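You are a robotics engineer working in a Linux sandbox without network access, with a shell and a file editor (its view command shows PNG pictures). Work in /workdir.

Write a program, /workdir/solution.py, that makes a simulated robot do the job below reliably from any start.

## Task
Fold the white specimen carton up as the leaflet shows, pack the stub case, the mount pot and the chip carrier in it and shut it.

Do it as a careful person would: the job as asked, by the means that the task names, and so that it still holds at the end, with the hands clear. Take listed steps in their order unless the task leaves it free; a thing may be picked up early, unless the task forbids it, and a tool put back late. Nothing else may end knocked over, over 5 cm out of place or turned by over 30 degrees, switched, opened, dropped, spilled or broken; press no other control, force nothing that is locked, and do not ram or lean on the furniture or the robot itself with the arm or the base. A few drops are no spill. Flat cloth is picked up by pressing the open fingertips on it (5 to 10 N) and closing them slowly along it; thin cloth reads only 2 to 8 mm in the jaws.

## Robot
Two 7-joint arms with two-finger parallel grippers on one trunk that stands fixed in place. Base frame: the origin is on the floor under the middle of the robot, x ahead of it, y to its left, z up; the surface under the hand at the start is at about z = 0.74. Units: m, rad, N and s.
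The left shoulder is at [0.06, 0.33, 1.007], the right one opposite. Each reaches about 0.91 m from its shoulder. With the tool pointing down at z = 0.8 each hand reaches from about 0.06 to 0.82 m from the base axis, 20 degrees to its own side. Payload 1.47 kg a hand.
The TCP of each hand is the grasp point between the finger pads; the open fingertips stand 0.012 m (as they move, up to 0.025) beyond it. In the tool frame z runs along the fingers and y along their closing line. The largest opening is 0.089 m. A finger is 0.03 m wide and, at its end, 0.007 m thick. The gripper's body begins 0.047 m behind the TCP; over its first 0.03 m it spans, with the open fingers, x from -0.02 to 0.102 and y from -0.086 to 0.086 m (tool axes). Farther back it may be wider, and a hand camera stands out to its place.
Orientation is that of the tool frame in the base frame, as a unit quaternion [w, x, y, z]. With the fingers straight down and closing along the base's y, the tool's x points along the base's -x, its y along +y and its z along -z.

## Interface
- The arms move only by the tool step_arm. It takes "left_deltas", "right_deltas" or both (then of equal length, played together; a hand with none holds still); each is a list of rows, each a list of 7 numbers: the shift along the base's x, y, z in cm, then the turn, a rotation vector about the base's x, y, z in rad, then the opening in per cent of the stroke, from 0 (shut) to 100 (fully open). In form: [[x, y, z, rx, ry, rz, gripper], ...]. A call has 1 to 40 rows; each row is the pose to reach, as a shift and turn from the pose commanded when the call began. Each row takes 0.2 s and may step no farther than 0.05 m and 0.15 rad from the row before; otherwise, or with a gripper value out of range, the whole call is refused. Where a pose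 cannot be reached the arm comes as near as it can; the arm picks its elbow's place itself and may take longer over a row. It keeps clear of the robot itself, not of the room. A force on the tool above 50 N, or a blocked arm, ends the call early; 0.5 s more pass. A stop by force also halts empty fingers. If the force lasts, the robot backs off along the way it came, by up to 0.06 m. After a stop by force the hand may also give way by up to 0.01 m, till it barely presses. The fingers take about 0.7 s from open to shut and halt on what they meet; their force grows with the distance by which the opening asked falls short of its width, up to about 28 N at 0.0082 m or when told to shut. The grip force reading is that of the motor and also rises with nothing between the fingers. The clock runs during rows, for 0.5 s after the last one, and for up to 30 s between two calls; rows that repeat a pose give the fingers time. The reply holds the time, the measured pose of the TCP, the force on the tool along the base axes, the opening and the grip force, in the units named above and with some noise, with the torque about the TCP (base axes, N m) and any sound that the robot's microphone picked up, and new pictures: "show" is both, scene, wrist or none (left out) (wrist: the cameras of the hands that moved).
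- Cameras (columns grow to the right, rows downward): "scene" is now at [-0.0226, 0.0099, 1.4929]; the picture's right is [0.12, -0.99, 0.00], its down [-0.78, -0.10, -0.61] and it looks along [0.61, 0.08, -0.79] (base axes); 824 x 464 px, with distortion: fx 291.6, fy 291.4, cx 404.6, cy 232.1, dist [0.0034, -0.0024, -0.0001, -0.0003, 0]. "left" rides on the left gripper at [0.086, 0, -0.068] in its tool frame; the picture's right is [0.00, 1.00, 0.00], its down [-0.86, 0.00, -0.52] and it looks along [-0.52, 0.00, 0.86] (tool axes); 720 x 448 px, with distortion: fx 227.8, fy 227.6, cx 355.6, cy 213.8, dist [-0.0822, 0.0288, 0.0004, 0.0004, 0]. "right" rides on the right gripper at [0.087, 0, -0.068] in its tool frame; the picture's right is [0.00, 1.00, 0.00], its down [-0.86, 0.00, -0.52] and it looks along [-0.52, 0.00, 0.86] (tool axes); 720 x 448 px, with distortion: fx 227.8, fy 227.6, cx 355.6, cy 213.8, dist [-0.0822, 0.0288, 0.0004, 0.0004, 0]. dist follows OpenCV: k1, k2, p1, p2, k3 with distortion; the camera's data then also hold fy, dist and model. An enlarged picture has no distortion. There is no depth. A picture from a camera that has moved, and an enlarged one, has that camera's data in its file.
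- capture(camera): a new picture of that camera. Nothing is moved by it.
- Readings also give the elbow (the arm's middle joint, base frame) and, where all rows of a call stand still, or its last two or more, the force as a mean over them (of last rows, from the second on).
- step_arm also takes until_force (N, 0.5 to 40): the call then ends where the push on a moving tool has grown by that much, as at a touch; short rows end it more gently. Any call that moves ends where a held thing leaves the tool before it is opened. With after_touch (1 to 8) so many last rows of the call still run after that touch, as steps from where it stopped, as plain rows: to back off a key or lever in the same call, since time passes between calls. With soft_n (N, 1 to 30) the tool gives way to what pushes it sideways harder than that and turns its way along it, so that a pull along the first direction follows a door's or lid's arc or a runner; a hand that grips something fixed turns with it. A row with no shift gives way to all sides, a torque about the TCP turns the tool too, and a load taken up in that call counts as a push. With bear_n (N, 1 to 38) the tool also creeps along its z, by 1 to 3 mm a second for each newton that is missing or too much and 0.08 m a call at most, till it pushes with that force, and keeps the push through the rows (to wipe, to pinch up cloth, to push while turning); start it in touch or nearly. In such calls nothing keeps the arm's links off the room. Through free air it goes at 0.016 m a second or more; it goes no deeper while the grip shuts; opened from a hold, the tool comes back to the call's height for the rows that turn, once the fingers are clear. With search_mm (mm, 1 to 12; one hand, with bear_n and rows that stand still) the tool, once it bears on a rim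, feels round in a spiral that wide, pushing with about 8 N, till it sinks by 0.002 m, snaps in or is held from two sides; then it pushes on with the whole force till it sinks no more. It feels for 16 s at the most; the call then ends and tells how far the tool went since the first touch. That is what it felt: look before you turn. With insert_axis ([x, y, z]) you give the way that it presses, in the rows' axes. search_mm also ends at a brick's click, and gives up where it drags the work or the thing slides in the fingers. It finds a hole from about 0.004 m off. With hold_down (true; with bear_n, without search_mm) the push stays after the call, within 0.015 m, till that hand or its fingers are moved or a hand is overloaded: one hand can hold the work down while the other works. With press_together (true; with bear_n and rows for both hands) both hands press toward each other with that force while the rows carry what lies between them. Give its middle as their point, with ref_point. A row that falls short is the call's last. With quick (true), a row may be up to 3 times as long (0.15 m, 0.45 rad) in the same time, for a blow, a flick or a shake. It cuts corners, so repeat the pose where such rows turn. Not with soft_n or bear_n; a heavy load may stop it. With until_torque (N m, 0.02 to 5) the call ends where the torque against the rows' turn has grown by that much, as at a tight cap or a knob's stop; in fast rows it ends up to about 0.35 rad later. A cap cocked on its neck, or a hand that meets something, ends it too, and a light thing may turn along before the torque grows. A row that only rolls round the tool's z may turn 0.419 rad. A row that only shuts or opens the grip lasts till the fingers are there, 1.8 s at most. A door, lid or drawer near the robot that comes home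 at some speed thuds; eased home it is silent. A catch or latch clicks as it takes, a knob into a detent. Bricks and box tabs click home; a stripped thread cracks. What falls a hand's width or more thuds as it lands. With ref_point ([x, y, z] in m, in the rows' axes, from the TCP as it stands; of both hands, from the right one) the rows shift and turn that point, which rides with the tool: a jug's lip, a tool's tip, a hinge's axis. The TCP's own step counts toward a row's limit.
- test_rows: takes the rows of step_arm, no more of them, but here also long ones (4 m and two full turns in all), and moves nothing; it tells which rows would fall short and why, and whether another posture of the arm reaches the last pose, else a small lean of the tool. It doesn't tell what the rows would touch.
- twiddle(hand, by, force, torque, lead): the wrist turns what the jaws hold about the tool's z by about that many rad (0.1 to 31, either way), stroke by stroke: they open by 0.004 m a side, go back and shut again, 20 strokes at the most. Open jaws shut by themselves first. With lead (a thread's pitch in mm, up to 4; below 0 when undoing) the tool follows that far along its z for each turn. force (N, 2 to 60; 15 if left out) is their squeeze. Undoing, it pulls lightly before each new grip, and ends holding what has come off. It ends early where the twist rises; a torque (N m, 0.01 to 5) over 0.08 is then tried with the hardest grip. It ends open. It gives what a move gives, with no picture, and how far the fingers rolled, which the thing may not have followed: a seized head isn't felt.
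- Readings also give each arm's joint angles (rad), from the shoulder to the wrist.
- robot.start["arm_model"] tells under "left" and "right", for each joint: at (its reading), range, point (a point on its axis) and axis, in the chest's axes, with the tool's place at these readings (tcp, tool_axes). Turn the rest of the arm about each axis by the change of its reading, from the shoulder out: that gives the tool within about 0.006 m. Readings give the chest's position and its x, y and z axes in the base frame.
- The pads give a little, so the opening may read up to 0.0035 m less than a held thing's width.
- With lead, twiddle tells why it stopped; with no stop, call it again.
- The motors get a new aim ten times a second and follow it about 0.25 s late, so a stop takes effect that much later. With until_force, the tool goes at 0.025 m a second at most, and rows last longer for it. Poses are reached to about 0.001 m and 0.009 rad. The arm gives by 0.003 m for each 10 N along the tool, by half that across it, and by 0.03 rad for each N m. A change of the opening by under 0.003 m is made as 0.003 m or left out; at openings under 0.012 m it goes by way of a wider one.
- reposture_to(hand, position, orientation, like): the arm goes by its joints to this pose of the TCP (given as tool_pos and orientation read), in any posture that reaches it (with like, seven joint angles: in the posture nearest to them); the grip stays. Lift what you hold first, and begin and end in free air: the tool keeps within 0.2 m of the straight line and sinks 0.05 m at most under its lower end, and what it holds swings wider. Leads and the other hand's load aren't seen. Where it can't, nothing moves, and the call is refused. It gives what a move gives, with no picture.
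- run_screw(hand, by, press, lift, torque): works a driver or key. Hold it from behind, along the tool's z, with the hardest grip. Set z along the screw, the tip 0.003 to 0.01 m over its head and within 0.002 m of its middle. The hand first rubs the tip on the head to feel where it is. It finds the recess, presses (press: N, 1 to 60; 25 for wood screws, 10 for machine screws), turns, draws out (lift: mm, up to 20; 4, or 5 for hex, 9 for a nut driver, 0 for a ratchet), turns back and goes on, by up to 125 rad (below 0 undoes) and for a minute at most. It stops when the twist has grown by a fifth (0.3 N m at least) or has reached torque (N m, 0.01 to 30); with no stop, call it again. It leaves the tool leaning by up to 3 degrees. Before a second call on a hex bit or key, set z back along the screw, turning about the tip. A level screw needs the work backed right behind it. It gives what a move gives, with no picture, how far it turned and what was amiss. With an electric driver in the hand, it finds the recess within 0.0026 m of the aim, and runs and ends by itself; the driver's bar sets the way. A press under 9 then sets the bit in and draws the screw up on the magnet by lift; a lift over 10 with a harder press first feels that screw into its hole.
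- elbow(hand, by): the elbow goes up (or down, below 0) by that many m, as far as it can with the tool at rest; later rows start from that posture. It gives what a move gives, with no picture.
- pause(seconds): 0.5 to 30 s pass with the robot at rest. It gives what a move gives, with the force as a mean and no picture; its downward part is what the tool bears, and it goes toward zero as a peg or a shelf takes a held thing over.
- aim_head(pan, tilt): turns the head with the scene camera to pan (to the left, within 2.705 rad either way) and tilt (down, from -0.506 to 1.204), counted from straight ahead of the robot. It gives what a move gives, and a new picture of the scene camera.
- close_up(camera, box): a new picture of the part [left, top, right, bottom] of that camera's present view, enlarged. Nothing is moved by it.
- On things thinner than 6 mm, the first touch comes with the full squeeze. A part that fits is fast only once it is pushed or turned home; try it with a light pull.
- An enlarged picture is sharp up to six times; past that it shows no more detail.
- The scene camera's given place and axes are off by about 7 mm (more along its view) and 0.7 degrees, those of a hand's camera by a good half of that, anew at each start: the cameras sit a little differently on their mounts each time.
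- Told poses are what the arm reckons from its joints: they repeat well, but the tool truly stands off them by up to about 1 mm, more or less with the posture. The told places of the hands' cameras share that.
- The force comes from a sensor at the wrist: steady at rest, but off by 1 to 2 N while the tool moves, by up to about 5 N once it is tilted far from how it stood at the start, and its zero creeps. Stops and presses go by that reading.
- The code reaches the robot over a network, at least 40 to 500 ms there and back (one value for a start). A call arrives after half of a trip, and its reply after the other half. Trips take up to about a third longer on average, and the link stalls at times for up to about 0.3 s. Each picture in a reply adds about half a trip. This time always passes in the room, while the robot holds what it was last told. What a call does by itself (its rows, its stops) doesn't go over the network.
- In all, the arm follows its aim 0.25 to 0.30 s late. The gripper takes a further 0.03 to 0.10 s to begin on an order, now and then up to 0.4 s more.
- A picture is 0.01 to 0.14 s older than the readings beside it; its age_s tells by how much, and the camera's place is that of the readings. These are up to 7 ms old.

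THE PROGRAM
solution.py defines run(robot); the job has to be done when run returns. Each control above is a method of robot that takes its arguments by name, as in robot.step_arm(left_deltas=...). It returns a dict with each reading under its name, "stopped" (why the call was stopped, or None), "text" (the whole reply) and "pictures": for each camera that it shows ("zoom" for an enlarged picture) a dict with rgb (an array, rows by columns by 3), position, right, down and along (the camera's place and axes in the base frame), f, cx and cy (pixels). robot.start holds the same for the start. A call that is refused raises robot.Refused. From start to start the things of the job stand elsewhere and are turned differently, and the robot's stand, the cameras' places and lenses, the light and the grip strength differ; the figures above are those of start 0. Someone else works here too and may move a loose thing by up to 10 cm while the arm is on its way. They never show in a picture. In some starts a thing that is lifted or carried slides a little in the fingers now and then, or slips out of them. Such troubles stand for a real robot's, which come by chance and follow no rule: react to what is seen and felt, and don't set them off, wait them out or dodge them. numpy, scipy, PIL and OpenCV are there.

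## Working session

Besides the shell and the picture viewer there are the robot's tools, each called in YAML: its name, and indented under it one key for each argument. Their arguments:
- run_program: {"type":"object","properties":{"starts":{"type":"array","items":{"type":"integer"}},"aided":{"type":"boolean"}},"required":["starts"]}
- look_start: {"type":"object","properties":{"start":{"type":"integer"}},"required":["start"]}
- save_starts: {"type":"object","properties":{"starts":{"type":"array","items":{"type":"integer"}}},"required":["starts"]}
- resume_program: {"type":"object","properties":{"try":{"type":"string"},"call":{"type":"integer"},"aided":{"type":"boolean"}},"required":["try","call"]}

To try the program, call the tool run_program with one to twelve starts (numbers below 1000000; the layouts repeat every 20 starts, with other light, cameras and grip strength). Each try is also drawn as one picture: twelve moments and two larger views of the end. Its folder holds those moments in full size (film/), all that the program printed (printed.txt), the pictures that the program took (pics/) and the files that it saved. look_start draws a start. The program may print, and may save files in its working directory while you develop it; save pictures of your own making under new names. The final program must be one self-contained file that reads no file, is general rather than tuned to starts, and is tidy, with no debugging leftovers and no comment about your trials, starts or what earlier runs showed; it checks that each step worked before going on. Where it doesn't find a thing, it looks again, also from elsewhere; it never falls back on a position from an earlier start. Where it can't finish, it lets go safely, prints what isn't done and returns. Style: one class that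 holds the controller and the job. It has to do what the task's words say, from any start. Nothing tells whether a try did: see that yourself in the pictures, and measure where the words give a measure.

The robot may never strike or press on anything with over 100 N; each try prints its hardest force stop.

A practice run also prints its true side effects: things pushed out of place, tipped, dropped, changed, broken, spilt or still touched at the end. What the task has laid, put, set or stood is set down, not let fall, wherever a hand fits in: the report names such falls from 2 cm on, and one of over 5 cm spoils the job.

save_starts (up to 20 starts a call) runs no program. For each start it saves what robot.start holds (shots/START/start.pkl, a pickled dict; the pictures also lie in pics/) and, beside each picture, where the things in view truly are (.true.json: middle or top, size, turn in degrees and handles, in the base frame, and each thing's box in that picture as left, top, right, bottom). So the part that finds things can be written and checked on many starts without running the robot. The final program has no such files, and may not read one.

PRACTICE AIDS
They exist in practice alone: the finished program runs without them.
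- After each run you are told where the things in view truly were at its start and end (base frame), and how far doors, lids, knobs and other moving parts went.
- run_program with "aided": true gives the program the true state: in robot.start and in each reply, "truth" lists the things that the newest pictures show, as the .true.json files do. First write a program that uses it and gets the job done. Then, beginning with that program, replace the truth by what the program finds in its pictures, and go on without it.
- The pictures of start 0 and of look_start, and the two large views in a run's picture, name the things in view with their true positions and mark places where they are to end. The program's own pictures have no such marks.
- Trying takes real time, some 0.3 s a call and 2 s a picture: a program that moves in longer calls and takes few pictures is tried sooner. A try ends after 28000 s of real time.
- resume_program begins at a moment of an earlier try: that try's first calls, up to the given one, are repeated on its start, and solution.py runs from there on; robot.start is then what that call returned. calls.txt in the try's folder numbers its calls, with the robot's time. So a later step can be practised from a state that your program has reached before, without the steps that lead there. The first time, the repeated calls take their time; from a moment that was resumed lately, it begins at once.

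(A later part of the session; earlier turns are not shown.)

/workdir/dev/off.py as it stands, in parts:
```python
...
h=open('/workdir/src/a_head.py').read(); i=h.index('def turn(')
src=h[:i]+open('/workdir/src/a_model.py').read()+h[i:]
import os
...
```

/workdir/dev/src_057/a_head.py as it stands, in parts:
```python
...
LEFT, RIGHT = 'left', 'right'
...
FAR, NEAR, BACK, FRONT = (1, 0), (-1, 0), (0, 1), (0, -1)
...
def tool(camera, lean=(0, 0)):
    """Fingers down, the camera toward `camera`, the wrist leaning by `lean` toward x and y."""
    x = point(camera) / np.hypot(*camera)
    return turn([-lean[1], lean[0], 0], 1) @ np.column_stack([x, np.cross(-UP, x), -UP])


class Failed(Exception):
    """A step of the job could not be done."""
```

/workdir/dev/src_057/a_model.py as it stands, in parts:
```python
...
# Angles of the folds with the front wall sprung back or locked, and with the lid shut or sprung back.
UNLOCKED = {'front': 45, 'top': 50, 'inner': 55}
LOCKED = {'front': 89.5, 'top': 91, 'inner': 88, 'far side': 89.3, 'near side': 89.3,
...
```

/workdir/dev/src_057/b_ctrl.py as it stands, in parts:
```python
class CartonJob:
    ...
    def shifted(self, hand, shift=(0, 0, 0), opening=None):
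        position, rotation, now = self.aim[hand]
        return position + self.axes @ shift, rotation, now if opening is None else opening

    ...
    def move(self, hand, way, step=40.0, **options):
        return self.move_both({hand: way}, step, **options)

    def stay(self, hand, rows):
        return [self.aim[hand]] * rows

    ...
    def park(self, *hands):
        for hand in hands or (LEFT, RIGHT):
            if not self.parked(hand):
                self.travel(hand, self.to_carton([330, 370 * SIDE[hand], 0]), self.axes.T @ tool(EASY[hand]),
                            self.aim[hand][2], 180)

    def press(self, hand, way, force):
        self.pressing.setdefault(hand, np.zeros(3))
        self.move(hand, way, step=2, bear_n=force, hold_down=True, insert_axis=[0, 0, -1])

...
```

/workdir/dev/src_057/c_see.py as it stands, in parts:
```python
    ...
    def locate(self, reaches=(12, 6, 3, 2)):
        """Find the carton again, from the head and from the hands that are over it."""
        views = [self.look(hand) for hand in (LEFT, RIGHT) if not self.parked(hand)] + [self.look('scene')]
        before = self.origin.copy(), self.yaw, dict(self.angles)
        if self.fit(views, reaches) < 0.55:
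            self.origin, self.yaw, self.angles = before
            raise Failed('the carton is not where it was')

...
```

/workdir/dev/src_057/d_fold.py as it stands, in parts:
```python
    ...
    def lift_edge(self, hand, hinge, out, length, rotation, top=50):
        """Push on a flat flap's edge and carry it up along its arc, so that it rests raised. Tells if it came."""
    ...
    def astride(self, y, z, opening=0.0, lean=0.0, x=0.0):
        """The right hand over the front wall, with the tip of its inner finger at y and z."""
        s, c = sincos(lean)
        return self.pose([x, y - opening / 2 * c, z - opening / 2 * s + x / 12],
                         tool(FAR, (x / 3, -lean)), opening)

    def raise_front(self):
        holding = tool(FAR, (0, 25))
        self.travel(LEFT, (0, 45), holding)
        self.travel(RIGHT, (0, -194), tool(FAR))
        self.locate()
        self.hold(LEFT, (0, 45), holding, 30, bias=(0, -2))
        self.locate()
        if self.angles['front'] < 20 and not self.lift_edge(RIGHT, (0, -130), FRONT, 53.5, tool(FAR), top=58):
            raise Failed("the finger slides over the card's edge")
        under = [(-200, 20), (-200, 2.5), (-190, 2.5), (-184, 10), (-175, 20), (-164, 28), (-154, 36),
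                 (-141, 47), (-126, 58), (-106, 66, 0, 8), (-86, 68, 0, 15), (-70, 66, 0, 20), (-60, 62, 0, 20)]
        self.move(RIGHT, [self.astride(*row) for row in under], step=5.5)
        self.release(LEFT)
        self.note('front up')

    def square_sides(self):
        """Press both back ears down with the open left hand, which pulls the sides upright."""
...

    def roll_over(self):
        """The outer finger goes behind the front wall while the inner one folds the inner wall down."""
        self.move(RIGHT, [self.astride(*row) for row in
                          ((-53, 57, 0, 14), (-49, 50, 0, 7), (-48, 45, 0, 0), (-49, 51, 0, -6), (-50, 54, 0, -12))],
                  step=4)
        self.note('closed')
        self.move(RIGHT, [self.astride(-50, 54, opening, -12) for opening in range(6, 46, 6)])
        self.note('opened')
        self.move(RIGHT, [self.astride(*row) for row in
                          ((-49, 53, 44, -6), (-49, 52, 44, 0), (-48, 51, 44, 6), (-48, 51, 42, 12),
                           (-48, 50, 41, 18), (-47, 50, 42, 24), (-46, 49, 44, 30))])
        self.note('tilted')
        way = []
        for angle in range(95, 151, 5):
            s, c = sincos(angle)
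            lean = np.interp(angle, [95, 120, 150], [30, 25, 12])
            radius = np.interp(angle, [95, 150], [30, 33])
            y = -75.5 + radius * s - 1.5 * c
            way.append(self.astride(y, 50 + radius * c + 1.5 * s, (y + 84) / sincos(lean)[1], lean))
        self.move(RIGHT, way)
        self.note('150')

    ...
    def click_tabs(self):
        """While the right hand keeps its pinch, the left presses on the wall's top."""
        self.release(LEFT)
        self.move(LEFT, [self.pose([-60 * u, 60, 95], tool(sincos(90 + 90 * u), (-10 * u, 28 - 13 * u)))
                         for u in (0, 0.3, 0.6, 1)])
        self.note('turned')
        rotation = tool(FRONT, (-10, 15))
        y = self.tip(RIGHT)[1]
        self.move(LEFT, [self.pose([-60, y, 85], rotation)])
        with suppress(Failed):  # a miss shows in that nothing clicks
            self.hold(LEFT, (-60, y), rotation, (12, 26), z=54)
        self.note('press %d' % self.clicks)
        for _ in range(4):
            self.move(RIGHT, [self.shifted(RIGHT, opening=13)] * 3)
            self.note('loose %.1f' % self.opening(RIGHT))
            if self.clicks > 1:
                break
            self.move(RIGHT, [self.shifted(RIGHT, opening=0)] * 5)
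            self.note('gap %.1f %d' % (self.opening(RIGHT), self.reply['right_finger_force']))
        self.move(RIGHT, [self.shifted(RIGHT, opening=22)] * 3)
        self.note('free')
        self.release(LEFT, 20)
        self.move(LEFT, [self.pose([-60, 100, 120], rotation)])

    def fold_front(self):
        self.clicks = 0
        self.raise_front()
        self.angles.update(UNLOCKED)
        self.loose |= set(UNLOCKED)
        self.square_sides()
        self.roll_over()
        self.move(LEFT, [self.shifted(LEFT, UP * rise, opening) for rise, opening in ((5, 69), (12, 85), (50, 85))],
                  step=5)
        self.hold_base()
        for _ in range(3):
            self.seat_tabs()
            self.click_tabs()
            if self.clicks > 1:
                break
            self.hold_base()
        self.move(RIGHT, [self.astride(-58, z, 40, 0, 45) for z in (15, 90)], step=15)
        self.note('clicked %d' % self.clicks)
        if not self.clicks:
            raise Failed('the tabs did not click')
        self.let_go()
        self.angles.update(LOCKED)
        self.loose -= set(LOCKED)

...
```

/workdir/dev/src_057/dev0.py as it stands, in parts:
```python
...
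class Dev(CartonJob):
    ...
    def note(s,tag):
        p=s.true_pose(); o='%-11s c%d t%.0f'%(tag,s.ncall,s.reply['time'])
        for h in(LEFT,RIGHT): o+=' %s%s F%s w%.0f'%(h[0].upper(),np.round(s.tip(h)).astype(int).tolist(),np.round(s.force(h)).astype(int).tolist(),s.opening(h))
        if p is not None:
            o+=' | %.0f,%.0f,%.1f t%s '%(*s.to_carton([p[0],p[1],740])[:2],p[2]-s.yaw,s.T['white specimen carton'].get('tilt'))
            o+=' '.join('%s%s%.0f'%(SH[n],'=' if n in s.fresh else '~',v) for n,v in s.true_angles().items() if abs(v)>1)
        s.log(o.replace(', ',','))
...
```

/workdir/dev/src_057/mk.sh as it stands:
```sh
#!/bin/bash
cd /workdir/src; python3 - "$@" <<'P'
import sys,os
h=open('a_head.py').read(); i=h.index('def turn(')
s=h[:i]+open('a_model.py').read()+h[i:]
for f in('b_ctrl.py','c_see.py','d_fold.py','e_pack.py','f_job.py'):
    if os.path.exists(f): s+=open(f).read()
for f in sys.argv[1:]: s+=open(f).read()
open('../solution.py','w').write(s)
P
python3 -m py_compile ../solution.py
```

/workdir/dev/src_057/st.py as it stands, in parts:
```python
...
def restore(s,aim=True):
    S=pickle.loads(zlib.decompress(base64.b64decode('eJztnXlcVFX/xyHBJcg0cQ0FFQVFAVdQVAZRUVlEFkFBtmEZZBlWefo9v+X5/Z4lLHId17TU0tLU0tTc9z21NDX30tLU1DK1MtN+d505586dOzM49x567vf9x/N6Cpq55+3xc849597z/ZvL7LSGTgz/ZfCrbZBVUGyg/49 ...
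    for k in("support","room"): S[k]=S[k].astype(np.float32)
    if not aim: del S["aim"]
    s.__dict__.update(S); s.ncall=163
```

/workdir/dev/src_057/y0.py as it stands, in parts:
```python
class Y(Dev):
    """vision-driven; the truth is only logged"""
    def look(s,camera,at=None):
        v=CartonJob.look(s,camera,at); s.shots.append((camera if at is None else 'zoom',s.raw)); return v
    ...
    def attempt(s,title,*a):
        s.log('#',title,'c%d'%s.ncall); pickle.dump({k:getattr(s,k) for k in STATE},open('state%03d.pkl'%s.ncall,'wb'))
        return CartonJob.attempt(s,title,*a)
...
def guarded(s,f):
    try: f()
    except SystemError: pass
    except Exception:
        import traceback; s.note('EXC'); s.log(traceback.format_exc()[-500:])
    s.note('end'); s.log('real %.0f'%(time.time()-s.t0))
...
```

```bash
cd /workdir; for s in 13 17 16; do echo == $s; sed -n '/# shut the lid/,$p' runs/057_start$s/log.txt | sed -E 's/ ns.*fw=/ fw=/' ; done
```

```text
== 13
# shut the lid c366
  fit r48 q0.86 [0.2, 1.5, 0.1] wt+8 iw-8
  fit r49 q0.86 [-0.2, -0.4, 0.1] wt+8 iw-8
  fit r50 q0.88 [-0.3, -0.6, 0.1] wt+8 iw-8
lid raised  c387 t788 L[-1,273,129] F[1,0,0] w36 R[-1,-73,53] F[-1,3,20] w0 | -0,-1,0.0 t0 fw=89 wt=84 iw=96 lf=72 nw=92 fwg=91
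back up     c390 t801 L[0,84,67] F[0,3,3] w0 R[-1,-73,53] F[-1,3,21] w0 | -0,1,-0.0 t0 fw=90 wt=84 iw=96 bw=91 lid=12 lf~72 nw=92 fwg=91
lid 70      c391 t806 L[-1,17,78] F[-2,3,8] w0 R[-1,-73,53] F[-1,1,21] w0 | -0,-0,-0.0 t0 fw=89 wt=84 iw=96 bw=91 lid=65 lf=72 nw=92 fwg=91
rolled      c392 t810 L[0,17,77] F[0,1,5] w0 R[-1,-74,51] F[0,0,15] w0 | -0,-0,-0.0 t0 fw=89 wt=84 iw=96 bw=91 lid=66 lf=108 nw=92 fwg=91
lid 84      c393 t812 L[0,14,65] F[-6,8,15] w0 R[-1,-74,51] F[0,0,14] w0 | -0,-0,-0.0 t0 fw=89 wt=84 iw=96 bw=91 lid=77 lf=120 nw=92 fwg=91
lid 90      c395 t819 L[0,14,51] F[0,0,4] w0 R[-5,-162,92] F[0,1,0] w0 | 0,-0,-0.1 t0 ns=89 fs=89 nfe~90 ffe~90 nbe=93 fbe=93 fw~89 wt=84 iw=96 bw=88 lid=92 lf=88 nw=92 fwg=91
coloured 0.018 c402 t832 L[-127,518,180] F[1,0,0] w0 R[-219,-216,180] F[0,0,0] w0 | 0,-0,-0.1 t0 fw=89 wt=84 iw=96 bw~88 lid=93 lf=87 nw=92 fwg~91
  angle r51 lid 92 true 92.6
shut        c402 t832 L[-127,518,180] F[1,0,0] w0 R[-219,-216,180] F[0,0,0] w0 | 0,-0,-0.1 t0 fw=89 wt=84 iw=96 bw~88 lid=93 lf=87 nw=92 fwg~91
end         c402 t832 L[-127,518,180] F[1,0,0] w0 R[-219,-216,180] F[0,0,0] w0 | 0,-0,-0.1 t0 fw=89 wt=84 iw=96 bw~88 lid=93 lf=87 nw=92 fwg~91
real 2114
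== 17
# shut the lid c373
  fit r48 q0.90 [-0.7, 0.9, -0.3] wt+6 iw-7
  fit r49 q0.95 [-0.5, 0.8, -0.2] wt+6 iw-7
  fit r50 q0.97 [-0.6, 0.1, -0.2] wt+6 iw-7
lid raised  c395 t693 L[-1,273,128] F[0,0,0] w36 R[-1,-73,53] F[2,2,19] w0 | -1,-1,-0.3 t0 fw=89 wt=85 iw=95 lf=71 nw=90 fwg=89
back up     c398 t706 L[0,85,66] F[0,3,2] w0 R[-1,-73,53] F[1,2,19] w0 | -0,0,-0.5 t0 fw=89 wt=85 iw=94 bw=91 lid=11 lf~71 nw=90 fwg=89
lid 70      c399 t711 L[-1,17,77] F[-3,4,6] w0 R[-1,-74,53] F[2,1,19] w0 | -0,0,-0.5 t0 fw=89 wt=85 iw=94 bw=91 lid=66 lf=71 nw=90 fwg=89
rolled      c400 t715 L[0,17,77] F[-1,3,5] w0 R[-1,-74,51] F[2,-1,14] w0 | -0,0,-0.5 t0 fw=90 wt=85 iw=94 bw=91 lid=66 lf=107 nw=90 fwg=89
lid 84      c401 t717 L[0,14,65] F[-5,5,12] w0 R[-1,-74,51] F[2,-1,14] w0 | -0,0,-0.5 t0 fw=89 wt=85 iw=94 bw=91 lid=77 lf=120 nw=90 fwg=89
lid 90      c403 t722 L[-1,15,50] F[0,0,3] w0 R[-6,-164,91] F[0,1,0] w0 | 0,-0,-0.4 t0 ns=89 fs=89 nfe~90 ffe~90 nbe=91 fbe=91 fw~89 wt=85 iw=94 bw=88 lid=92 lf=87 nw=90 fwg=89
coloured 0.022 c410 t734 L[-224,482,180] F[0,1,0] w0 R[-204,-258,180] F[0,0,0] w0 | -0,0,-0.4 t0 fw=89 wt=85 iw=94 bw~88 lid=93 lf=87 nw=90 fwg=89
  angle r51 lid 92 true 92.8
shut        c410 t734 L[-224,482,180] F[0,1,0] w0 R[-204,-258,180] F[0,0,0] w0 | -0,0,-0.4 t0 fw=89 wt=85 iw=94 bw~88 lid=93 lf=87 nw=90 fwg=89
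end         c410 t734 L[-224,482,180] F[0,1,0] w0 R[-204,-258,180] F[0,0,0] w0 | -0,0,-0.4 t0 fw=89 wt=85 iw=94 bw~88 lid=93 lf=87 nw=90 fwg=89
real 1883
== 16
# shut the lid c365
  fit r48 q0.90 [-0.8, -0.7, -0.1] 
  fit r49 q0.88 [-0.9, -1.2, -0.0] 
  fit r50 q0.89 [-0.4, -1.1, 0.1] 
lid raised  c387 t630 L[0,273,128] F[1,0,0] w36 R[1,-73,52] F[-1,2,20] w0 | -0,-1,0.1 t0 fw=89 wt=93 iw=86 lf=72 nw=90 fwg=92
back up     c390 t642 L[0,84,67] F[1,3,2] w0 R[1,-73,52] F[0,1,20] w0 | 0,-0,-0.0 t0 fw=89 wt=93 iw=86 bw=91 lid=12 lf~72 nw=90 fwg=92
lid 70      c391 t646 L[-1,18,78] F[-3,4,8] w0 R[0,-73,52] F[0,0,19] w0 | 0,-1,-0.0 t0 fw=89 wt=93 iw=86 bw=91 lid=65 lf=71 nw=90 fwg=92
rolled      c392 t650 L[0,17,76] F[0,1,5] w0 R[1,-73,50] F[-1,-2,16] w0 | -0,-1,-0.1 t0 fw=89 wt=94 iw=85 bw=91 lid=67 lf=110 nw=90 fwg=92
lid 84      c393 t653 L[0,15,66] F[-5,9,18] w0 R[1,-73,50] F[0,-3,15] w0 | -0,-1,-0.1 t0 fw=89 wt=94 iw=85 bw=91 lid=76 lf=120 nw=90 fwg=92
lid 90      c395 t658 L[0,15,49] F[0,0,2] w0 R[-4,-163,92] F[0,0,0] w0 | 0,-1,-0.1 t0 ns=90 fs=90 nfe~90 ffe~90 nbe=91 fbe=91 fw~89 wt=94 iw=85 bw=88 lid=95 lf=85 nw=90 fwg=92
coloured 0.020 c402 t668 L[-25,449,180] F[0,0,0] w0 R[-71,-289,179] F[0,0,0] w0 | 0,-1,-0.1 t0 fw=89 wt=94 iw=85 bw~88 lid=95 lf=85 nw=90 fwg=92
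  angle r51 lid 92 true 94.6
shut        c402 t668 L[-25,449,180] F[0,0,0] w0 R[-71,-289,179] F[0,0,0] w0 | 0,-1,-0.1 t0 fw=89 wt=94 iw=85 bw~88 lid=95 lf=85 nw=90 fwg=92
end         c402 t668 L[-25,449,180] F[0,0,0] w0 R[-71,-289,179] F[0,0,0] w0 | 0,-1,-0.1 t0 fw=89 wt=94 iw=85 bw~88 lid=95 lf=85 nw=90 fwg=92
real 1759
```

```bash
cd /workdir; cat dev/embed.py; python3 dev/embed.py 057_start13 163; cat > src/y3.py <<'E'

class Z(Y):
    def release(s,hand,rise=55.0):
        if rise==20 and hand==LEFT:
            s.press(LEFT,s.stay(LEFT,8),26); s.note('wait')
            s.press(LEFT,s.stay(LEFT,10),31); s.note('p31')
            s.press(LEFT,s.stay(LEFT,10),36); s.note('p36')
            for i in range(2):
                s.move(RIGHT, [s.shifted(RIGHT, opening=0)] * 5); s.note('pinch')
                s.move(RIGHT, [s.shifted(RIGHT, opening=13)] * 3); s.note('loose')
            s.move(RIGHT, [s.shifted(RIGHT, opening=22)] * 3); s.note('free')
        Y.release(s,hand,rise)
def run(robot):
    s=Z(robot); restore(s)
    def f():
        s.attempt('front',s.fold_front); s.locate()
    guarded(s,f)
E
src/mk.sh dev0.py y0.py st.py y3.py
```

```text
# embed.py RUN NCALL -> src/st.py : state saved at the start of a step (or est of rec: rNN)
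import sys,pickle,base64,zlib,numpy as np
run,c=sys.argv[1:3]
S=pickle.load(open('/workdir/runs/%s/state%03d.pkl'%(run,int(c)),'rb'))
if len(sys.argv)>3:
    r=pickle.load(open('/workdir/runs/%s/rec%03d.pkl'%(run,int(sys.argv[3])),'rb')); S['origin'],S['yaw'],S['angles']=r['est']
for k in('support','room'): S[k]=np.clip(S[k],-120,120).astype(np.int8)
open('/workdir/src/st.py','w').write('import base64,zlib\ndef restore(s,aim=True):\n    S=pickle.loads(zlib.decompress(base64.b64decode(%r)))\n    for k in("support","room"): S[k]=S[k].astype(np.float32)\n    if not aim: del S["aim"]\n    s.__dict__.update(S); s.ncall=%d\n'%(base64.b64encode(zlib.compress(pickle.dumps(S))).decode(),int(c)))
```

resume_program:
  try: "057_start13"
  call: 163
  aided: true

```text
start 13: the program ran to its end; ended at 476 s after 66 calls; force stops 0; side effects: none; picture: runs/058_start13/film.png
truly, at the start (base frame, m): white specimen carton middle [0.603, -0.215, 0.741], turned 25.0 degrees; stub case middle [0.748, -0.017, 0.75], turned -81.0 degrees; white specimen carton inside top [0.602, -0.213, 0.743], turned 25.0 degrees; mount pot middle [0.61, 0.181, 0.75], turned 155.0 degrees; chip carrier middle [0.67, 0.084, 0.749], turned 23.0 degrees; white specimen carton lid flap middle [0.476, 0.059, 0.741], turned to -0.0 degrees (shut 90.0, open 0.0); white specimen carton left side middle [0.507, -0.259, 0.741], turned to -0.0 degrees (shut 90.0, open 0.0); white specimen carton left back ear middle [0.463, -0.164, 0.741], turned to 0.0 degrees (shut 90.0, open 0.0); white specimen carton left front ear middle [0.553, -0.357, 0.741], turned to -0.0 degrees (shut 90.0, open 0.0); white specimen carton lid middle [0.516, -0.028, 0.741], turned to 0.0 degrees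 (shut 90.0, open 0.0); white specimen carton right lid wing middle [0.601, 0.015, 0.741], turned to 0.0 degrees (shut 90.0, open 0.0); white specimen carton left lid wing middle [0.428, -0.065, 0.741], turned to 0.0 degrees (shut 90.0, open 0.0); white specimen carton back wall middle [0.559, -0.119, 0.741], turned to 0.0 degrees (shut 90.0, open 0.0); white specimen carton front wall middle [0.648, -0.311, 0.741], turned to -0.0 degrees (shut 90.0, open 0.0); white specimen carton wall top middle [0.659, -0.335, 0.741], turned to 0.0 degrees (shut 90.0, open 0.0); white specimen carton inner wall middle [0.671, -0.36, 0.741], turned to 0.0 degrees (shut 90.0, open 0.0)
truly, at the end (base frame, m): white specimen carton middle [0.513, -0.134, 0.742], turned 7.0 degrees; stub case middle [0.748, -0.017, 0.75], turned -81.0 degrees; white specimen carton inside top [0.513, -0.132, 0.743], turned 7.0 degrees; mount pot middle [0.61, 0.181, 0.75], turned 155.0 degrees; chip carrier middle [0.67, 0.084, 0.749], turned 23.0 degrees; white specimen carton left front ear middle [0.47, -0.218, 0.766], turned to 89.6 degrees (shut 90.0, open 0.0); white specimen carton wall top middle [0.522, -0.212, 0.789], turned to 95.0 degrees (shut 90.0, open 0.0); white specimen carton front wall middle [0.522, -0.215, 0.766], turned to 89.5 degrees (shut 90.0, open 0.0); white specimen carton left side middle [0.432, -0.144, 0.766], turned to 89.8 degrees (shut 90.0, open 0.0); white specimen carton inner wall middle [0.522, -0.209, 0.765], turned to 85.4 degrees (shut 90.0, open 0.0); white specimen carton lid flap middle [0.477, 0.166, 0.742], turned to 0.1 degrees (shut 90.0, open 0.0); white specimen carton right front ear middle [0.574, -0.206, 0.766], turned to 89.6 degrees (shut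 90.0, open 0.0); white specimen carton left back ear middle [0.45, -0.066, 0.766], turned to 95.8 degrees (shut 90.0, open 0.0); new target middle [0.64, -0.47, 0.759], turned -90.0 degrees; white specimen carton left lid wing middle [0.394, 0.063, 0.742], turned to 0.1 degrees (shut 90.0, open 0.0); white specimen carton lid middle [0.489, 0.071, 0.741], turned to 0.0 degrees (shut 90.0, open 0.0)
truly, parts that move: white specimen carton lid flap turns from 90 (shut) to 0 (open) degrees: -0 at the start, -0 to 0.1 on the way, 0.1 at the end; white specimen carton left side turns from 90 (shut) to 0 (open) degrees: -0 at the start, -0 to 134.7 on the way, 89.8 at the end; white specimen carton left back ear turns from 90 (shut) to 0 (open) degrees: 0 at the start, -1.4 to 172 on the way, 95.8 at the end; white specimen carton left front ear turns from 90 (shut) to 0 (open) degrees: -0 at the start, -1.4 to 156.8 on the way, 89.6 at the end; white specimen carton lid turns from 90 (shut) to 0 (open) degrees: 0 at the start, -0.5 to 1.2 on the way, 0 at the end; white specimen carton right lid wing turns from 90 (shut) to 0 (open) degrees: 0 at the start, 0 to 0.1 on the way, 0.1 at the end; white specimen carton left lid wing turns from 90 (shut) to 0 (open) degrees: 0 at the start, 0 to 0.1 on the way, 0.1 at the end; white specimen carton back wall turns from 90 (shut) to 0 (open) degrees: 0 at the start, -1.5 to 0.3 on the way, -0 at the end
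```

```bash
cd /workdir; sed -E 's/ nfe.*fw=/ fw=/' runs/058*/log.txt
```

```text
# front c163
  fit r1 q1.00 [-0.1, -1.1, -0.0] 
  fit r2 q0.99 [0.0, -1.4, -0.2] 
front up    c187 t373 L[-3,48,51] F[0,0,0] w0 R[0,-60,63] F[-1,0,5] w0 | 0,-0,-0.1 t0 ns=71 fs=71 fw=96 wt=11 iw=50
squared     c189 t382 L[0,76,45] F[1,0,5] w59 R[0,-62,63] F[-1,-2,4] w0 | 0,1,0.1 t0 ns=86 fs=86 fw=91 wt=14 iw=55
closed      c190 t386 L[1,76,43] F[0,-1,4] w58 R[0,-50,55] F[1,0,2] w0 | 1,3,0.4 t0 ns=87 fs=87 fw=88 wt=29 iw=67
opened      c191 t388 L[1,76,43] F[0,0,4] w58 R[0,-70,59] F[1,1,3] w42 | 1,3,0.4 t0 ns=87 fs=87 fw=86 wt=29 iw=72
tilted      c192 t391 L[1,76,43] F[0,0,4] w58 R[0,-65,39] F[-1,1,4] w45 | 1,3,0.4 t0 ns=87 fs=87 fw=90 wt=30 iw=73
150         c193 t394 L[0,76,43] F[0,-1,3] w58 R[0,-71,20] F[0,3,3] w27 | 0,2,0.1 t0 ns=88 fs=88 fw=89 wt=31 iw=121
held        c199 t408 L[2,23,3] F[2,-4,33] w0 R[1,-73,21] F[1,-2,1] w28 | 2,-4,-0.5 t0 ns=86 fs=86 fw=90 wt=26 iw=120
low         c200 t414 L[2,23,3] F[1,-1,35] w0 R[44,-74,12] F[-3,-2,4] w25 | 3,-4,-0.3 t0 ns=87 fs=87 fw=90 wt=34 iw=124
pinch 9.3   c201 t418 L[2,23,3] F[0,0,36] w0 R[43,-82,12] F[-1,-5,-2] w9 | 3,-3,-0.3 t0 ns=88 fs=88 fw=91 wt=58 iw=122
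turned      c203 t426 L[-60,60,95] F[0,0,1] w0 R[45,-79,15] F[0,0,0] w9 | 4,-1,-0.1 t0 ns=88 fs=88 fw=90 wt=59 iw=120
press 0     c210 t437 L[-59,-81,54] F[0,0,25] w0 R[46,-80,14] F[3,-2,0] w9 | 4,-2,0.3 t1 ns=88 fs=88 fw=90 wt=61 iw=118
loose 13.3  c211 t439 L[-59,-80,53] F[2,-1,25] w0 R[46,-79,15] F[0,0,0] w13 | 4,-2,0.4 t0 ns=88 fs=88 fw=90 wt=69 iw=107
gap 9.3 27  c212 t441 L[-59,-80,52] F[1,-1,24] w0 R[46,-80,14] F[2,0,0] w9 | 4,-2,0.4 t0 ns=88 fs=88 fw=90 wt=73 iw=107
  ! heard: click, click
loose 13.3  c213 t443 L[-59,-79,51] F[1,1,25] w0 R[45,-79,15] F[1,0,0] w13 | 4,-2,0.4 t0 ns=89 fs=89 fw=90 wt=81 iw=98
free        c214 t444 L[-59,-79,51] F[1,1,25] w0 R[45,-79,15] F[0,0,0] w22 | 4,-2,0.4 t0 ns=89 fs=89 fw=90 wt=83 iw=98
wait        c215 t447 L[-59,-79,51] F[1,1,25] w0 R[45,-79,15] F[0,0,0] w22 | 4,-2,0.4 t0 ns=89 fs=89 fw=90 wt=87 iw=94
p31         c216 t450 L[-59,-80,50] F[-1,4,31] w0 R[45,-79,15] F[0,0,0] w22 | 4,-2,0.4 t0 ns=89 fs=89 fw=90 wt=92 iw=89
p36         c217 t453 L[-59,-83,50] F[-2,4,36] w0 R[45,-79,15] F[0,0,0] w22 | 4,-2,0.6 t2 ns=90 fs=90 fw=90 wt=95 iw=86 bw=-2
pinch       c218 t455 L[-59,-81,50] F[-3,7,37] w0 R[45,-81,15] F[-1,-2,0] w10 | 4,-3,0.6 t0 ns=90 fs=90 fw=90 wt=95 iw=86
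loose       c219 t457 L[-58,-82,50] F[-2,6,36] w0 R[45,-79,15] F[1,-1,-1] w13 | 4,-3,0.8 t1 ns=90 fs=90 fw=90 wt=95 iw=85
pinch       c220 t459 L[-58,-81,50] F[-3,7,36] w0 R[45,-81,15] F[1,-3,0] w10 | 4,-3,0.7 t0 ns=90 fs=90 fw=90 wt=95 iw=86
loose       c221 t460 L[-58,-82,50] F[-2,5,36] w0 R[45,-79,15] F[0,-1,0] w12 | 4,-3,0.9 t0 ns=90 fs=90 fw=90 wt=95 iw=85
free        c222 t462 L[-58,-82,50] F[-2,4,36] w0 R[45,-79,16] F[0,0,0] w22 | 4,-3,0.9 t0 ns=90 fs=90 fw=89 wt=95 iw=85
clicked 2   c225 t468 L[-60,100,120] F[0,0,1] w0 R[45,-79,94] F[0,0,0] w40 | 4,-3,1.1 t0 ns=90 fs=90 fw=90 wt=95 iw=85
  fit r3 q1.00 [0.3, -0.5, -0.1] 
end         c229 t475 L[-123,522,180] F[0,0,0] w0 R[-209,-214,180] F[0,0,0] w40 | 0,-1,-0.1 t0 ns=90 fs~90 fw=90 wt=95 iw=85
real 418
```

```bash
cd /workdir; python3 - <<'E'
p='src/d_fold.py'; s=open(p).read()
s=s.replace("""        for _ in range(4):
            self.move(RIGHT, [self.shifted(RIGHT, opening=13)] * 3)""","""        for squeezes in range(4):
            self.move(RIGHT, [self.shifted(RIGHT, opening=13)] * 3)""")
s=s.replace("""        self.note('free')
""","""        self.note('free')
        if squeezes:  # a stiff wall takes longer to sit square
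            self.press(LEFT, self.stay(LEFT, 14), 30)
            self.note('squarer')
""")
open(p,'w').write(s)
E
cat > src/y2.py <<'E'

class Z(Y):
    skips=3
    def seat_tabs(s):
        if s.skips in(3,0): Y.seat_tabs(s)
    def hold_base(s):
        if s.skips in(3,0) and LEFT not in s.pressing: Y.hold_base(s)
    def click_tabs(s):
        if s.skips:
            s.skips-=1
            if not s.skips: s.move(RIGHT, [s.shifted(RIGHT, opening=22)] * 3)
        else: Y.click_tabs(s)
    def let_go(s):
        Y.let_go(s); s.look('scene'); s.note('let go')
def run(robot):
    s=Z(robot); restore(s)
    def f():
        s.attempt('front',s.fold_front); s.locate()
    guarded(s,f)
E
src/mk.sh dev0.py y0.py st.py y2.py
```

```text
(no output)
```

resume_program:
  try: "057_start13"
  call: 163
  aided: true

```text
start 13: the program ran to its end; ended at 862 s after 236 calls; force stops 0; side effects: none; picture: runs/059_start13/film.png
truly, at the start (base frame, m): white specimen carton middle [0.603, -0.215, 0.741], turned 25.0 degrees; stub case middle [0.748, -0.017, 0.75], turned -81.0 degrees; white specimen carton inside top [0.602, -0.213, 0.743], turned 25.0 degrees; mount pot middle [0.61, 0.181, 0.75], turned 155.0 degrees; chip carrier middle [0.67, 0.084, 0.749], turned 23.0 degrees; white specimen carton lid flap middle [0.476, 0.059, 0.741], turned to -0.0 degrees (shut 90.0, open 0.0); white specimen carton left side middle [0.507, -0.259, 0.741], turned to -0.0 degrees (shut 90.0, open 0.0); white specimen carton left back ear middle [0.463, -0.164, 0.741], turned to 0.0 degrees (shut 90.0, open 0.0); white specimen carton left front ear middle [0.553, -0.357, 0.741], turned to -0.0 degrees (shut 90.0, open 0.0); white specimen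 carton lid middle [0.516, -0.028, 0.741], turned to 0.0 degrees (shut 90.0, open 0.0); white specimen carton right lid wing middle [0.601, 0.015, 0.741], turned to 0.0 degrees (shut 90.0, open 0.0); white specimen carton left lid wing middle [0.428, -0.065, 0.741], turned to 0.0 degrees (shut 90.0, open 0.0); white specimen carton back wall middle [0.559, -0.119, 0.741], turned to 0.0 degrees (shut 90.0, open 0.0); white specimen carton front wall middle [0.648, -0.311, 0.741], turned to -0.0 degrees (shut 90.0, open 0.0); white specimen carton wall top middle [0.659, -0.335, 0.741], turned to 0.0 degrees (shut 90.0, open 0.0); white specimen carton inner wall middle [0.671, -0.36, 0.741], turned to 0.0 degrees (shut 90.0, open 0.0)
truly, at the end (base frame, m): white specimen carton middle [0.473, -0.148, 0.742], turned 1.0 degrees; stub case middle [0.748, -0.017, 0.75], turned -81.0 degrees; white specimen carton inside top [0.472, -0.146, 0.743], turned 1.0 degrees; mount pot middle [0.61, 0.181, 0.75], turned 155.0 degrees; chip carrier middle [0.67, 0.084, 0.749], turned 23.0 degrees; white specimen carton left front ear middle [0.38, -0.232, 0.777], turned to 80.3 degrees (shut 90.0, open 0.0); white specimen carton inner wall middle [0.474, -0.27, 0.78], turned to 74.4 degrees (shut 90.0, open 0.0); white specimen carton wall top middle [0.474, -0.278, 0.757], turned to 27.2 degrees (shut 90.0, open 0.0); white specimen carton front wall middle [0.474, -0.253, 0.748], turned to 15.2 degrees (shut 90.0, open 0.0); white specimen carton left side middle [0.368, -0.149, 0.75], turned to 20.4 degrees (shut 90.0, open 0.0); white specimen carton right front ear middle [0.535, -0.225, 0.774], turned to 89.2 degrees (shut 90.0, open 0.0); white specimen carton lid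 flap middle [0.469, 0.154, 0.742], turned to 0.1 degrees (shut 90.0, open 0.0); white specimen carton left back ear middle [0.377, -0.073, 0.775], turned to 95.1 degrees (shut 90.0, open 0.0); white specimen carton right side middle [0.562, -0.147, 0.764], turned to 71.3 degrees (shut 90.0, open 0.0); white specimen carton left lid wing middle [0.374, 0.06, 0.742], turned to 0.1 degrees (shut 90.0, open 0.0); new target middle [0.64, -0.47, 0.759], turned -90.0 degrees
truly, parts that move: white specimen carton lid flap turns from 90 (shut) to 0 (open) degrees: -0 at the start, -0 to 0.1 on the way, 0.1 at the end; white specimen carton left side turns from 90 (shut) to 0 (open) degrees: -0 at the start, -0 to 91.9 on the way, 20.4 at the end; white specimen carton left back ear turns from 90 (shut) to 0 (open) degrees: 0 at the start, 0 to 99.5 on the way, 95.1 at the end; white specimen carton left front ear turns from 90 (shut) to 0 (open) degrees: -0 at the start, -0 to 106.7 on the way, 80.3 at the end; white specimen carton lid turns from 90 (shut) to 0 (open) degrees: 0 at the start, -0.4 to 0.1 on the way, 0 at the end; white specimen carton right lid wing turns from 90 (shut) to 0 (open) degrees: 0 at the start, 0 to 0.1 on the way, 0.1 at the end; white specimen carton left lid wing turns from 90 (shut) to 0 (open) degrees: 0 at the start, 0 to 0.1 on the way, 0.1 at the end; white specimen carton back wall turns from 90 (shut) to 0 (open) degrees: 0 at the start, -1.6 to 0.2 on the way, -0 at the end
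front: the tabs did not click
front: the arm finds no way
front: the tabs did not click
front: the arm finds no way
```

```bash
cd /workdir; sed -E 's/ nbe.*fw=/ fw=/' runs/059*/log.txt | tail -n +10 | cut -c1-190 | head -70
```

```text
held        c199 t408 L[2,24,3] F[0,-1,34] w0 R[1,-73,21] F[1,-2,1] w28 | 1,-3,-0.2 t0 ns=86 fs=86 nfe=90 ffe=90 fw=90 wt=22 iw=123
low         c200 t414 L[2,24,3] F[1,-1,34] w0 R[44,-74,12] F[-2,-2,4] w25 | 2,-3,-0.0 t0 ns=87 fs=87 nfe=90 ffe=90 fw=90 wt=34 iw=124
pinch 9.3   c201 t418 L[2,24,3] F[0,0,35] w0 R[43,-81,13] F[0,-4,-5] w9 | 2,-3,0.1 t0 ns=88 fs=88 nfe=90 ffe=90 fw=91 wt=58 iw=122
clicked 0   c203 t422 L[2,24,3] F[0,-1,34] w0 R[44,-79,95] F[0,0,0] w40 | 2,-3,0.1 t0 ns=73 fs=73 nfe=84 ffe=84 fw=55 wt=28 iw=74
FAILED the tabs did not click c203 t422 L[2,24,3] F[0,-1,34] w0 R[44,-79,95] F[0,0,0] w40 | 2,-3,0.1 t0 ns=73 fs=73 nfe=84 ffe=84 fw=55 wt=28 iw=74
let go      c209 t435 L[-130,516,180] F[0,0,0] w0 R[-200,-221,180] F[0,1,0] w40 | 1,-2,0.1 t0 ns=73 fs~73 nfe=84 ffe=84 fw=55 wt=28 iw=74
  fit r3 q1.00 [0.1, -0.5, 0.0] nbe+6 wt+22 iw-19
  spot r4 stub [0.6, -0.7, 0.7] tilt 0
  spot r4 moun [-0.0, -0.7, 0.0] tilt 0
  spot r4 chip [0.0, -0.5, 0.2] tilt 0
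costs 2.4 0.2 [ 485. -114.    3.] c213 t437 L[-130,518,180] F[0,0,0] w0 R[-201,-219,180] F[0,1,0] w40 | 0,-1,0.0 t0 ns=73 fs~73 nfe=84 ffe=84 fw=55 wt=28 iw=74
  fit r5 q1.00 [0.3, -0.8, 0.2] wt+19 iw-16
dragged     c226 t471 L[0,240,99] F[0,0,1] w0 R[0,-20,100] F[0,1,0] w0 | 10,-5,1.3 t0 ns=72 fs=73 nfe=84 ffe=84 fw=52 wt=28 iw=74
  fit r6 q1.00 [0.3, -1.2, -0.0] ffe+10 wt+15 iw-12
costs 0.4 0.2 [ 485. -114.    3.] c229 t471 L[-3,244,99] F[0,0,0] w0 R[-10,-16,100] F[0,1,0] w0 | 0,-1,-0.0 t0 ns=72 fs=73 nfe=84 ffe=84 fw=52 wt=28 iw=74
FAILED the arm finds no way c232 t477 L[-49,309,218] F[0,0,1] w0 R[-10,-16,100] F[0,0,0] w0 | 0,-1,-0.0 t0 ns=72 fs=73 nfe=84 ffe=84 fw=52 wt=28 iw=74
let go      c235 t484 L[-126,496,180] F[0,0,0] w0 R[-180,-242,180] F[0,1,0] w0 | 0,-1,-0.0 t0 ns=72 fs~73 nfe=84 ffe=84 fw=52 wt=28 iw=74
  fit r7 q1.00 [0.5, -0.7, -0.0] ffe+10 wt+14 iw-13
  spot r8 stub [1.0, -0.9, 0.7] tilt 0
  spot r8 moun [0.1, -0.8, 0.0] tilt 0
  spot r8 chip [0.3, -0.5, 0.8] tilt 0
costs 0.4 0.2 [ 485. -114.    3.] c239 t486 L[-126,496,180] F[0,0,1] w0 R[-179,-242,180] F[0,1,0] w0 | 1,-1,-0.0 t0 ns=72 fs~73 nfe=84 ffe=84 fw=52 wt=28 iw=74
  fit r9 q0.97 [0.3, -0.2, -0.1] wt+7 iw-8
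  fit r10 q0.97 [0.2, -1.0, -0.2] wt+7 iw-7
front up    c254 t525 L[-3,47,51] F[0,0,0] w0 R[0,-60,64] F[-3,1,5] w0 | 0,-1,-0.2 t0 ns=72 fs=74 nfe=98 ffe=96 fw=63 wt=28 iw=74
squared     c256 t543 L[1,76,43] F[0,0,4] w58 R[1,-60,63] F[-1,1,1] w0 | 1,-1,0.1 t0 ns=88 fs=89 nfe=87 ffe=89 fw=61 wt=28 iw=78
closed      c257 t546 L[1,76,43] F[0,0,4] w58 R[0,-50,54] F[0,0,-1] w0 | 1,-1,0.1 t0 ns=89 fs=90 nfe=87 ffe=89 fw=55 wt=28 iw=75
opened      c258 t549 L[1,76,43] F[0,-1,4] w58 R[0,-71,58] F[0,1,0] w41 | 1,-1,0.1 t0 ns=89 fs=90 nfe=87 ffe=89 fw=33 wt=25 iw=69
tilted      c259 t551 L[1,76,43] F[0,0,4] w58 R[1,-65,39] F[-1,1,3] w44 | 0,-1,-0.2 t0 ns=89 fs=90 nfe=87 ffe=89 fw=4 wt=38 iw=114
150         c260 t554 L[1,76,43] F[0,0,4] w58 R[0,-71,20] F[0,2,2] w26 | 0,-1,-0.2 t0 ns=89 fs=90 nfe=87 ffe=89 fw=1 wt=40 iw=120
held        c266 t569 L[2,23,3] F[0,-1,35] w0 R[0,-71,21] F[0,1,2] w26 | 2,-5,-0.6 t0 ns=72 fs=73 nfe=87 ffe=89 fw=8 wt=42 iw=120
low         c267 t574 L[4,24,3] F[1,0,34] w0 R[45,-72,11] F[0,2,2] w23 | 6,-4,1.3 t0 ns=72 fs=72 nfe=87 ffe=91 nbe=95 fbe=94 wt=41 iw=127
pinch 2.9   c268 t578 L[4,24,3] F[1,1,35] w0 R[45,-79,18] F[-1,0,4] w3 | 6,-4,1.3 t0 ns=72 fs=72 nfe=87 ffe=92 fw=8 wt=40 iw=119
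turned      c270 t585 L[-59,60,96] F[0,-1,1] w0 R[46,-79,18] F[0,0,4] w3 | 7,-3,1.2 t0 ns=72 fs=72 nfe=87 ffe=92 fw=8 wt=40 iw=119
press 0     c277 t598 L[-46,-81,44] F[1,5,26] w0 R[45,-79,18] F[-2,-1,0] w3 | 5,-4,1.6 t1 ns=92 fs=72 nfe=80 ffe=92 nbe=95 fbe=94 wt=39 iw=119 bw=-1
loose 12.8  c278 t600 L[-46,-82,44] F[2,2,25] w0 R[47,-78,21] F[1,1,2] w13 | 5,-4,1.8 t2 ns=92 fs=72 nfe=80 ffe=90 fw=2 wt=38 iw=117 bw=-2
gap 3.2 25  c279 t602 L[-46,-82,44] F[1,4,26] w0 R[46,-80,19] F[1,-2,2] w3 | 5,-5,1.9 t1 ns=92 fs=72 nfe=80 ffe=93 nbe=95 fbe=94 wt=39 iw=117 bw=-1
loose 12.8  c280 t603 L[-46,-83,44] F[1,3,26] w0 R[46,-78,20] F[0,2,3] w13 | 5,-5,2.1 t1 ns=92 fs=72 nfe=80 ffe=90 fw=1 wt=38 iw=118 bw=-1
gap 2.9 24  c281 t606 L[-46,-83,44] F[1,3,25] w0 R[45,-80,19] F[-2,-1,3] w3 | 4,-5,2.3 t1 ns=92 fs=72 nfe=80 ffe=93 nbe=95 fbe=94 wt=39 iw=118 bw=-1
loose 12.8  c282 t607 L[-46,-83,44] F[1,3,26] w0 R[46,-78,20] F[-1,0,2] w13 | 4,-5,2.3 t1 ns=92 fs=72 nfe=80 ffe=89 nbe=95 fbe=94 wt=38 iw=119 bw=-1
gap 2.9 24  c283 t610 L[-46,-83,44] F[1,3,25] w0 R[45,-80,19] F[-1,-1,1] w3 | 4,-5,2.3 t1 ns=92 fs=72 nfe=80 ffe=93 nbe=95 fbe=94 wt=38 iw=119
loose 12.8  c284 t611 L[-46,-83,44] F[1,2,25] w0 R[47,-78,20] F[0,2,2] w13 | 4,-5,2.3 t1 ns=92 fs=72 nfe=80 ffe=90 nbe=95 fbe=94 wt=38 iw=119 bw=-1
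gap 2.9 25  c285 t614 L[-46,-83,44] F[1,2,25] w0 R[46,-79,19] F[1,-2,1] w3 | 4,-5,2.4 t1 ns=92 fs=72 nfe=80 ffe=93 nbe=95 fbe=94 wt=39 iw=118
free        c286 t615 L[-46,-83,44] F[1,1,25] w0 R[45,-78,20] F[-1,3,2] w22 | 4,-6,2.3 t1 ns=92 fs=72 nfe=80 ffe=89 nbe=95 fbe=94 wt=38 iw=119
squarer     c287 t619 L[-46,-85,44] F[0,3,30] w0 R[45,-79,20] F[-2,2,2] w22 | 4,-6,2.1 t2 ns=92 fs=72 nfe=80 ffe=89 fw=2 wt=36 iw=120 bw=-1
held        c294 t637 L[2,24,3] F[1,-4,34] w0 R[46,-79,20] F[0,0,1] w22 | 9,-14,0.4 t0 ns=72 fs=72 nfe=85 ffe=94 fw=10 wt=40 iw=118
low         c295 t642 L[2,24,3] F[1,-3,34] w0 R[46,-73,14] F[0,1,1] w23 | 9,-13,0.4 t0 ns=72 fs=70 nfe=88 ffe=104 fw=18 wt=44 iw=123
pinch 3.2   c296 t647 L[2,25,3] F[0,-2,34] w0 R[46,-86,21] F[-2,-8,4] w3 | 9,-12,1.1 t0 ns=71 fs=70 nfe=87 ffe=94 fw=13 wt=41 iw=115
turned      c298 t654 L[-60,60,94] F[0,1,0] w0 R[47,-80,21] F[0,-1,3] w3 | 7,-7,3.1 t0 ns=71 fs=71 nfe=87 ffe=94 fw=13 wt=41 iw=116
press 0     c305 t665 L[-46,-84,42] F[3,2,25] w0 R[46,-80,21] F[-3,0,0] w3 | 6,-7,3.7 t1 ns=92 fs=70 nfe=73 ffe=94 nbe=95 fbe=94 wt=28 iw=75 bw=-1
loose 12.8  c306 t667 L[-46,-85,42] F[3,2,25] w0 R[47,-80,21] F[0,0,-1] w13 | 6,-7,3.7 t1 ns=92 fs=70 nfe=73 ffe=90 nbe=95 fbe=94 wt=28 iw=75 bw=-1
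gap 2.9 25  c307 t669 L[-46,-85,42] F[3,2,25] w0 R[47,-79,21] F[0,0,-1] w3 | 6,-7,4.1 t1 ns=92 fs=70 nfe=73 ffe=94 nbe=95 fbe=94 wt=28 iw=75 bw=-1
loose 12.8  c308 t671 L[-46,-85,42] F[3,1,25] w0 R[47,-79,22] F[0,0,-1] w13 | 5,-7,3.9 t1 ns=92 fs=70 nfe=73 ffe=90 nbe=95 fbe=94 wt=28 iw=75 bw=-1
gap 2.9 24  c309 t673 L[-46,-85,42] F[2,2,26] w0 R[47,-79,21] F[0,0,-1] w3 | 5,-8,3.9 t1 ns=92 fs=70 nfe=72 ffe=95 nbe=95 fbe=94 wt=28 iw=75 bw=-1
loose 12.8  c310 t675 L[-46,-85,42] F[2,2,26] w0 R[47,-79,21] F[0,1,-1] w13 | 5,-8,3.9 t1 ns=92 fs=70 nfe=72 ffe=90 nbe=95 fbe=94 wt=28 iw=75 bw=-1
gap 2.9 25  c311 t677 L[-46,-85,42] F[2,2,26] w0 R[46,-79,21] F[0,0,0] w3 | 5,-8,4.1 t1 ns=92 fs=70 nfe=72 ffe=95 nbe=95 fbe=94 wt=28 iw=75 bw=-1
loose 12.8  c312 t679 L[-46,-85,42] F[2,2,26] w0 R[47,-79,21] F[0,0,-1] w13 | 5,-8,4.0 t1 ns=92 fs=70 nfe=72 ffe=90 nbe=95 fbe=94 wt=28 iw=75 bw=-1
gap 2.9 24  c313 t681 L[-46,-86,42] F[2,1,26] w0 R[47,-80,21] F[0,1,-1] w3 | 5,-8,3.9 t1 ns=92 fs=70 nfe=72 ffe=95 nbe=95 fbe=94 wt=28 iw=75 bw=-1
free        c314 t683 L[-46,-86,42] F[2,1,26] w0 R[47,-80,21] F[0,1,0] w22 | 5,-8,3.9 t1 ns=92 fs=70 nfe=72 ffe=89 nbe=95 fbe=94 wt=28 iw=75 bw=-1
squarer     c315 t687 L[-47,-87,42] F[1,2,30] w0 R[47,-80,21] F[0,1,0] w22 | 4,-8,4.1 t3 ns=91 fs=70 nfe=72 ffe=89 fw=3 wt=28 iw=75 bw=-1
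held        c322 t704 L[3,23,3] F[0,0,34] w0 R[47,-80,21] F[0,1,0] w22 | 6,-11,3.8 t0 ns=72 fs=70 nfe=80 ffe=89 fw=14 wt=28 iw=75
low         c323 t709 L[8,26,3] F[5,2,34] w0 R[47,-73,15] F[0,0,0] w23 | 16,-6,10.0 t0 ns=72 fs=73 nfe=80 ffe=87 fw=14 wt=27 iw=74
pinch 4.3   c324 t713 L[8,26,3] F[5,2,34] w0 R[46,-78,22] F[-3,1,2] w4 | 16,-6,10.0 t0 ns=72 fs=74 nfe=80 ffe=90 fw=14 wt=27 iw=74
turned      c326 t720 L[-60,60,95] F[0,0,0] w0 R[47,-80,21] F[-1,1,2] w3 | 25,-9,4.9 t1 ns=72 fs=75 nfe=80 ffe=95 fw=14 wt=27 iw=74
press 0     c333 t732 L[-63,-82,6] F[-6,10,26] w0 R[47,-80,21] F[2,-1,0] w3 | 25,-13,5.8 t0 fs=75 nfe=80 ffe=97 fw=14 wt=27 iw=74
loose 12.8  c334 t734 L[-62,-82,6] F[-6,8,25] w0 R[46,-79,20] F[0,0,0] w13 | 25,-13,5.8 t0 fs=73 nfe=80 ffe=94 fw=14 wt=27 iw=74
gap 3.2 24  c335 t736 L[-62,-83,6] F[-5,7,25] w0 R[46,-80,21] F[1,-1,0] w3 | 26,-14,5.8 t0 fs=72 nfe=80 ffe=98 fw=14 wt=27 iw=74
loose 12.8  c336 t738 L[-62,-83,6] F[-5,6,25] w0 R[46,-80,21] F[0,0,0] w13 | 26,-14,6.0 t0 fs=72 nfe=80 ffe=94 fw=14 wt=27 iw=74
gap 3.2 24  c337 t740 L[-62,-83,6] F[-4,6,24] w0 R[47,-80,21] F[1,-1,0] w3 | 26,-14,5.8 t1 fs=72 nfe=80 ffe=99 fw=14 wt=27 iw=74
loose 12.8  c338 t742 L[-61,-84,6] F[-4,6,25] w0 R[46,-80,21] F[0,0,0] w13 | 26,-14,6.0 t1 fs=72 nfe=80 ffe=94 fw=14 wt=27 iw=74
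```

```bash
cd /workdir; python3 - <<'E'
p='src/d_fold.py'; s=open(p).read()
s=s.replace("""    def raise_front(self):
        holding = tool(FAR, (0, 25))
""","""    def raise_front(self, curled):
        \"\"\"Stand the front wall up: a flat one from under its edge, a curled one between the open fingers.\"\"\"
        holding = tool(FAR, (0, 25))
        self.park(RIGHT)
""")
s=s.replace("""        if self.angles['front'] < 20 and not self.lift_edge(RIGHT, (0, -130), FRONT, 53.5, tool(FAR), top=58):
            raise Failed("the finger slides over the card's edge")
        under = [(-200, 20), (-200, 2.5), (-190, 2.5), (-184, 10), (-175, 20), (-164, 28), (-154, 36),
                 (-141, 47), (-126, 58), (-106, 66, 0, 8), (-86, 68, 0, 15), (-70, 66, 0, 20), (-60, 62, 0, 20)]
        self.move(RIGHT, [self.astride(*row) for row in under], step=5.5)
""","""        if curled:
            way = [(y, z, 44, 30) for y, z in ((-110, 90), (-88, 64), (-76, 57), (-60, 53), (-47, 50))]
        elif self.lift_edge(RIGHT, (0, -130), FRONT, 53.5, tool(FAR), top=58):
            way = [(-200, 20), (-200, 2.5), (-190, 2.5), (-184, 10), (-175, 20), (-164, 28), (-154, 36),
                   (-141, 47), (-126, 58), (-106, 66, 0, 8), (-86, 68, 0, 15), (-70, 66, 0, 20), (-60, 62, 0, 20)]
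        else:
            raise Failed("the finger slides over the card's edge")
        self.move(RIGHT, [self.astride(*row) for row in way], step=5.5)
""")
s=s.replace("""    def roll_over(self):
        \"\"\"The outer finger goes behind the front wall while the inner one folds the inner wall down.\"\"\"
""","""    def reach_round(self):
        \"\"\"The inner finger keeps the inner wall level while the outer one goes behind the front wall.\"\"\"
""")
s=s.replace("""        self.note('tilted')
        way = []
""","""        self.note('tilted')

    def roll_over(self):
        \"\"\"The inner finger folds the inner wall down while the outer one backs the front wall.\"\"\"
        way = []
""")
s=s.replace("""        self.raise_front()
        self.angles.update(UNLOCKED)
        self.loose |= set(UNLOCKED)
        self.square_sides()
""","""        curled = self.angles['front'] > 25
        self.raise_front(curled)
        self.angles.update(UNLOCKED)
        self.loose |= set(UNLOCKED)
        self.square_sides()
        if not curled:
            self.reach_round()
""")
open(p,'w').write(s)
p='src/a_model.py'; s=open(p).read()
s=s.replace("UNLOCKED = {'front': 45, 'top': 50, 'inner': 55}","UNLOCKED = {'front': 55, 'top': 42, 'inner': 62}")
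open(p,'w').write(s)
E
sed -i 's/s.attempt(.front.,s.fold_front); s.locate()/s.attempt("front",s.fold_front); s.locate()/' src/y2.py
cat >> src/y2.py <<'E'
_a=Z.note
def _n(s,tag):
    _a(s,tag)
    if tag.startswith('FAILED'):
        s.nf=getattr(s,'nf',0)+1
        if s.nf>1: raise SystemError
Z.note=_n
E
src/mk.sh dev0.py y0.py st.py y2.py
```

```text
(no output)
```

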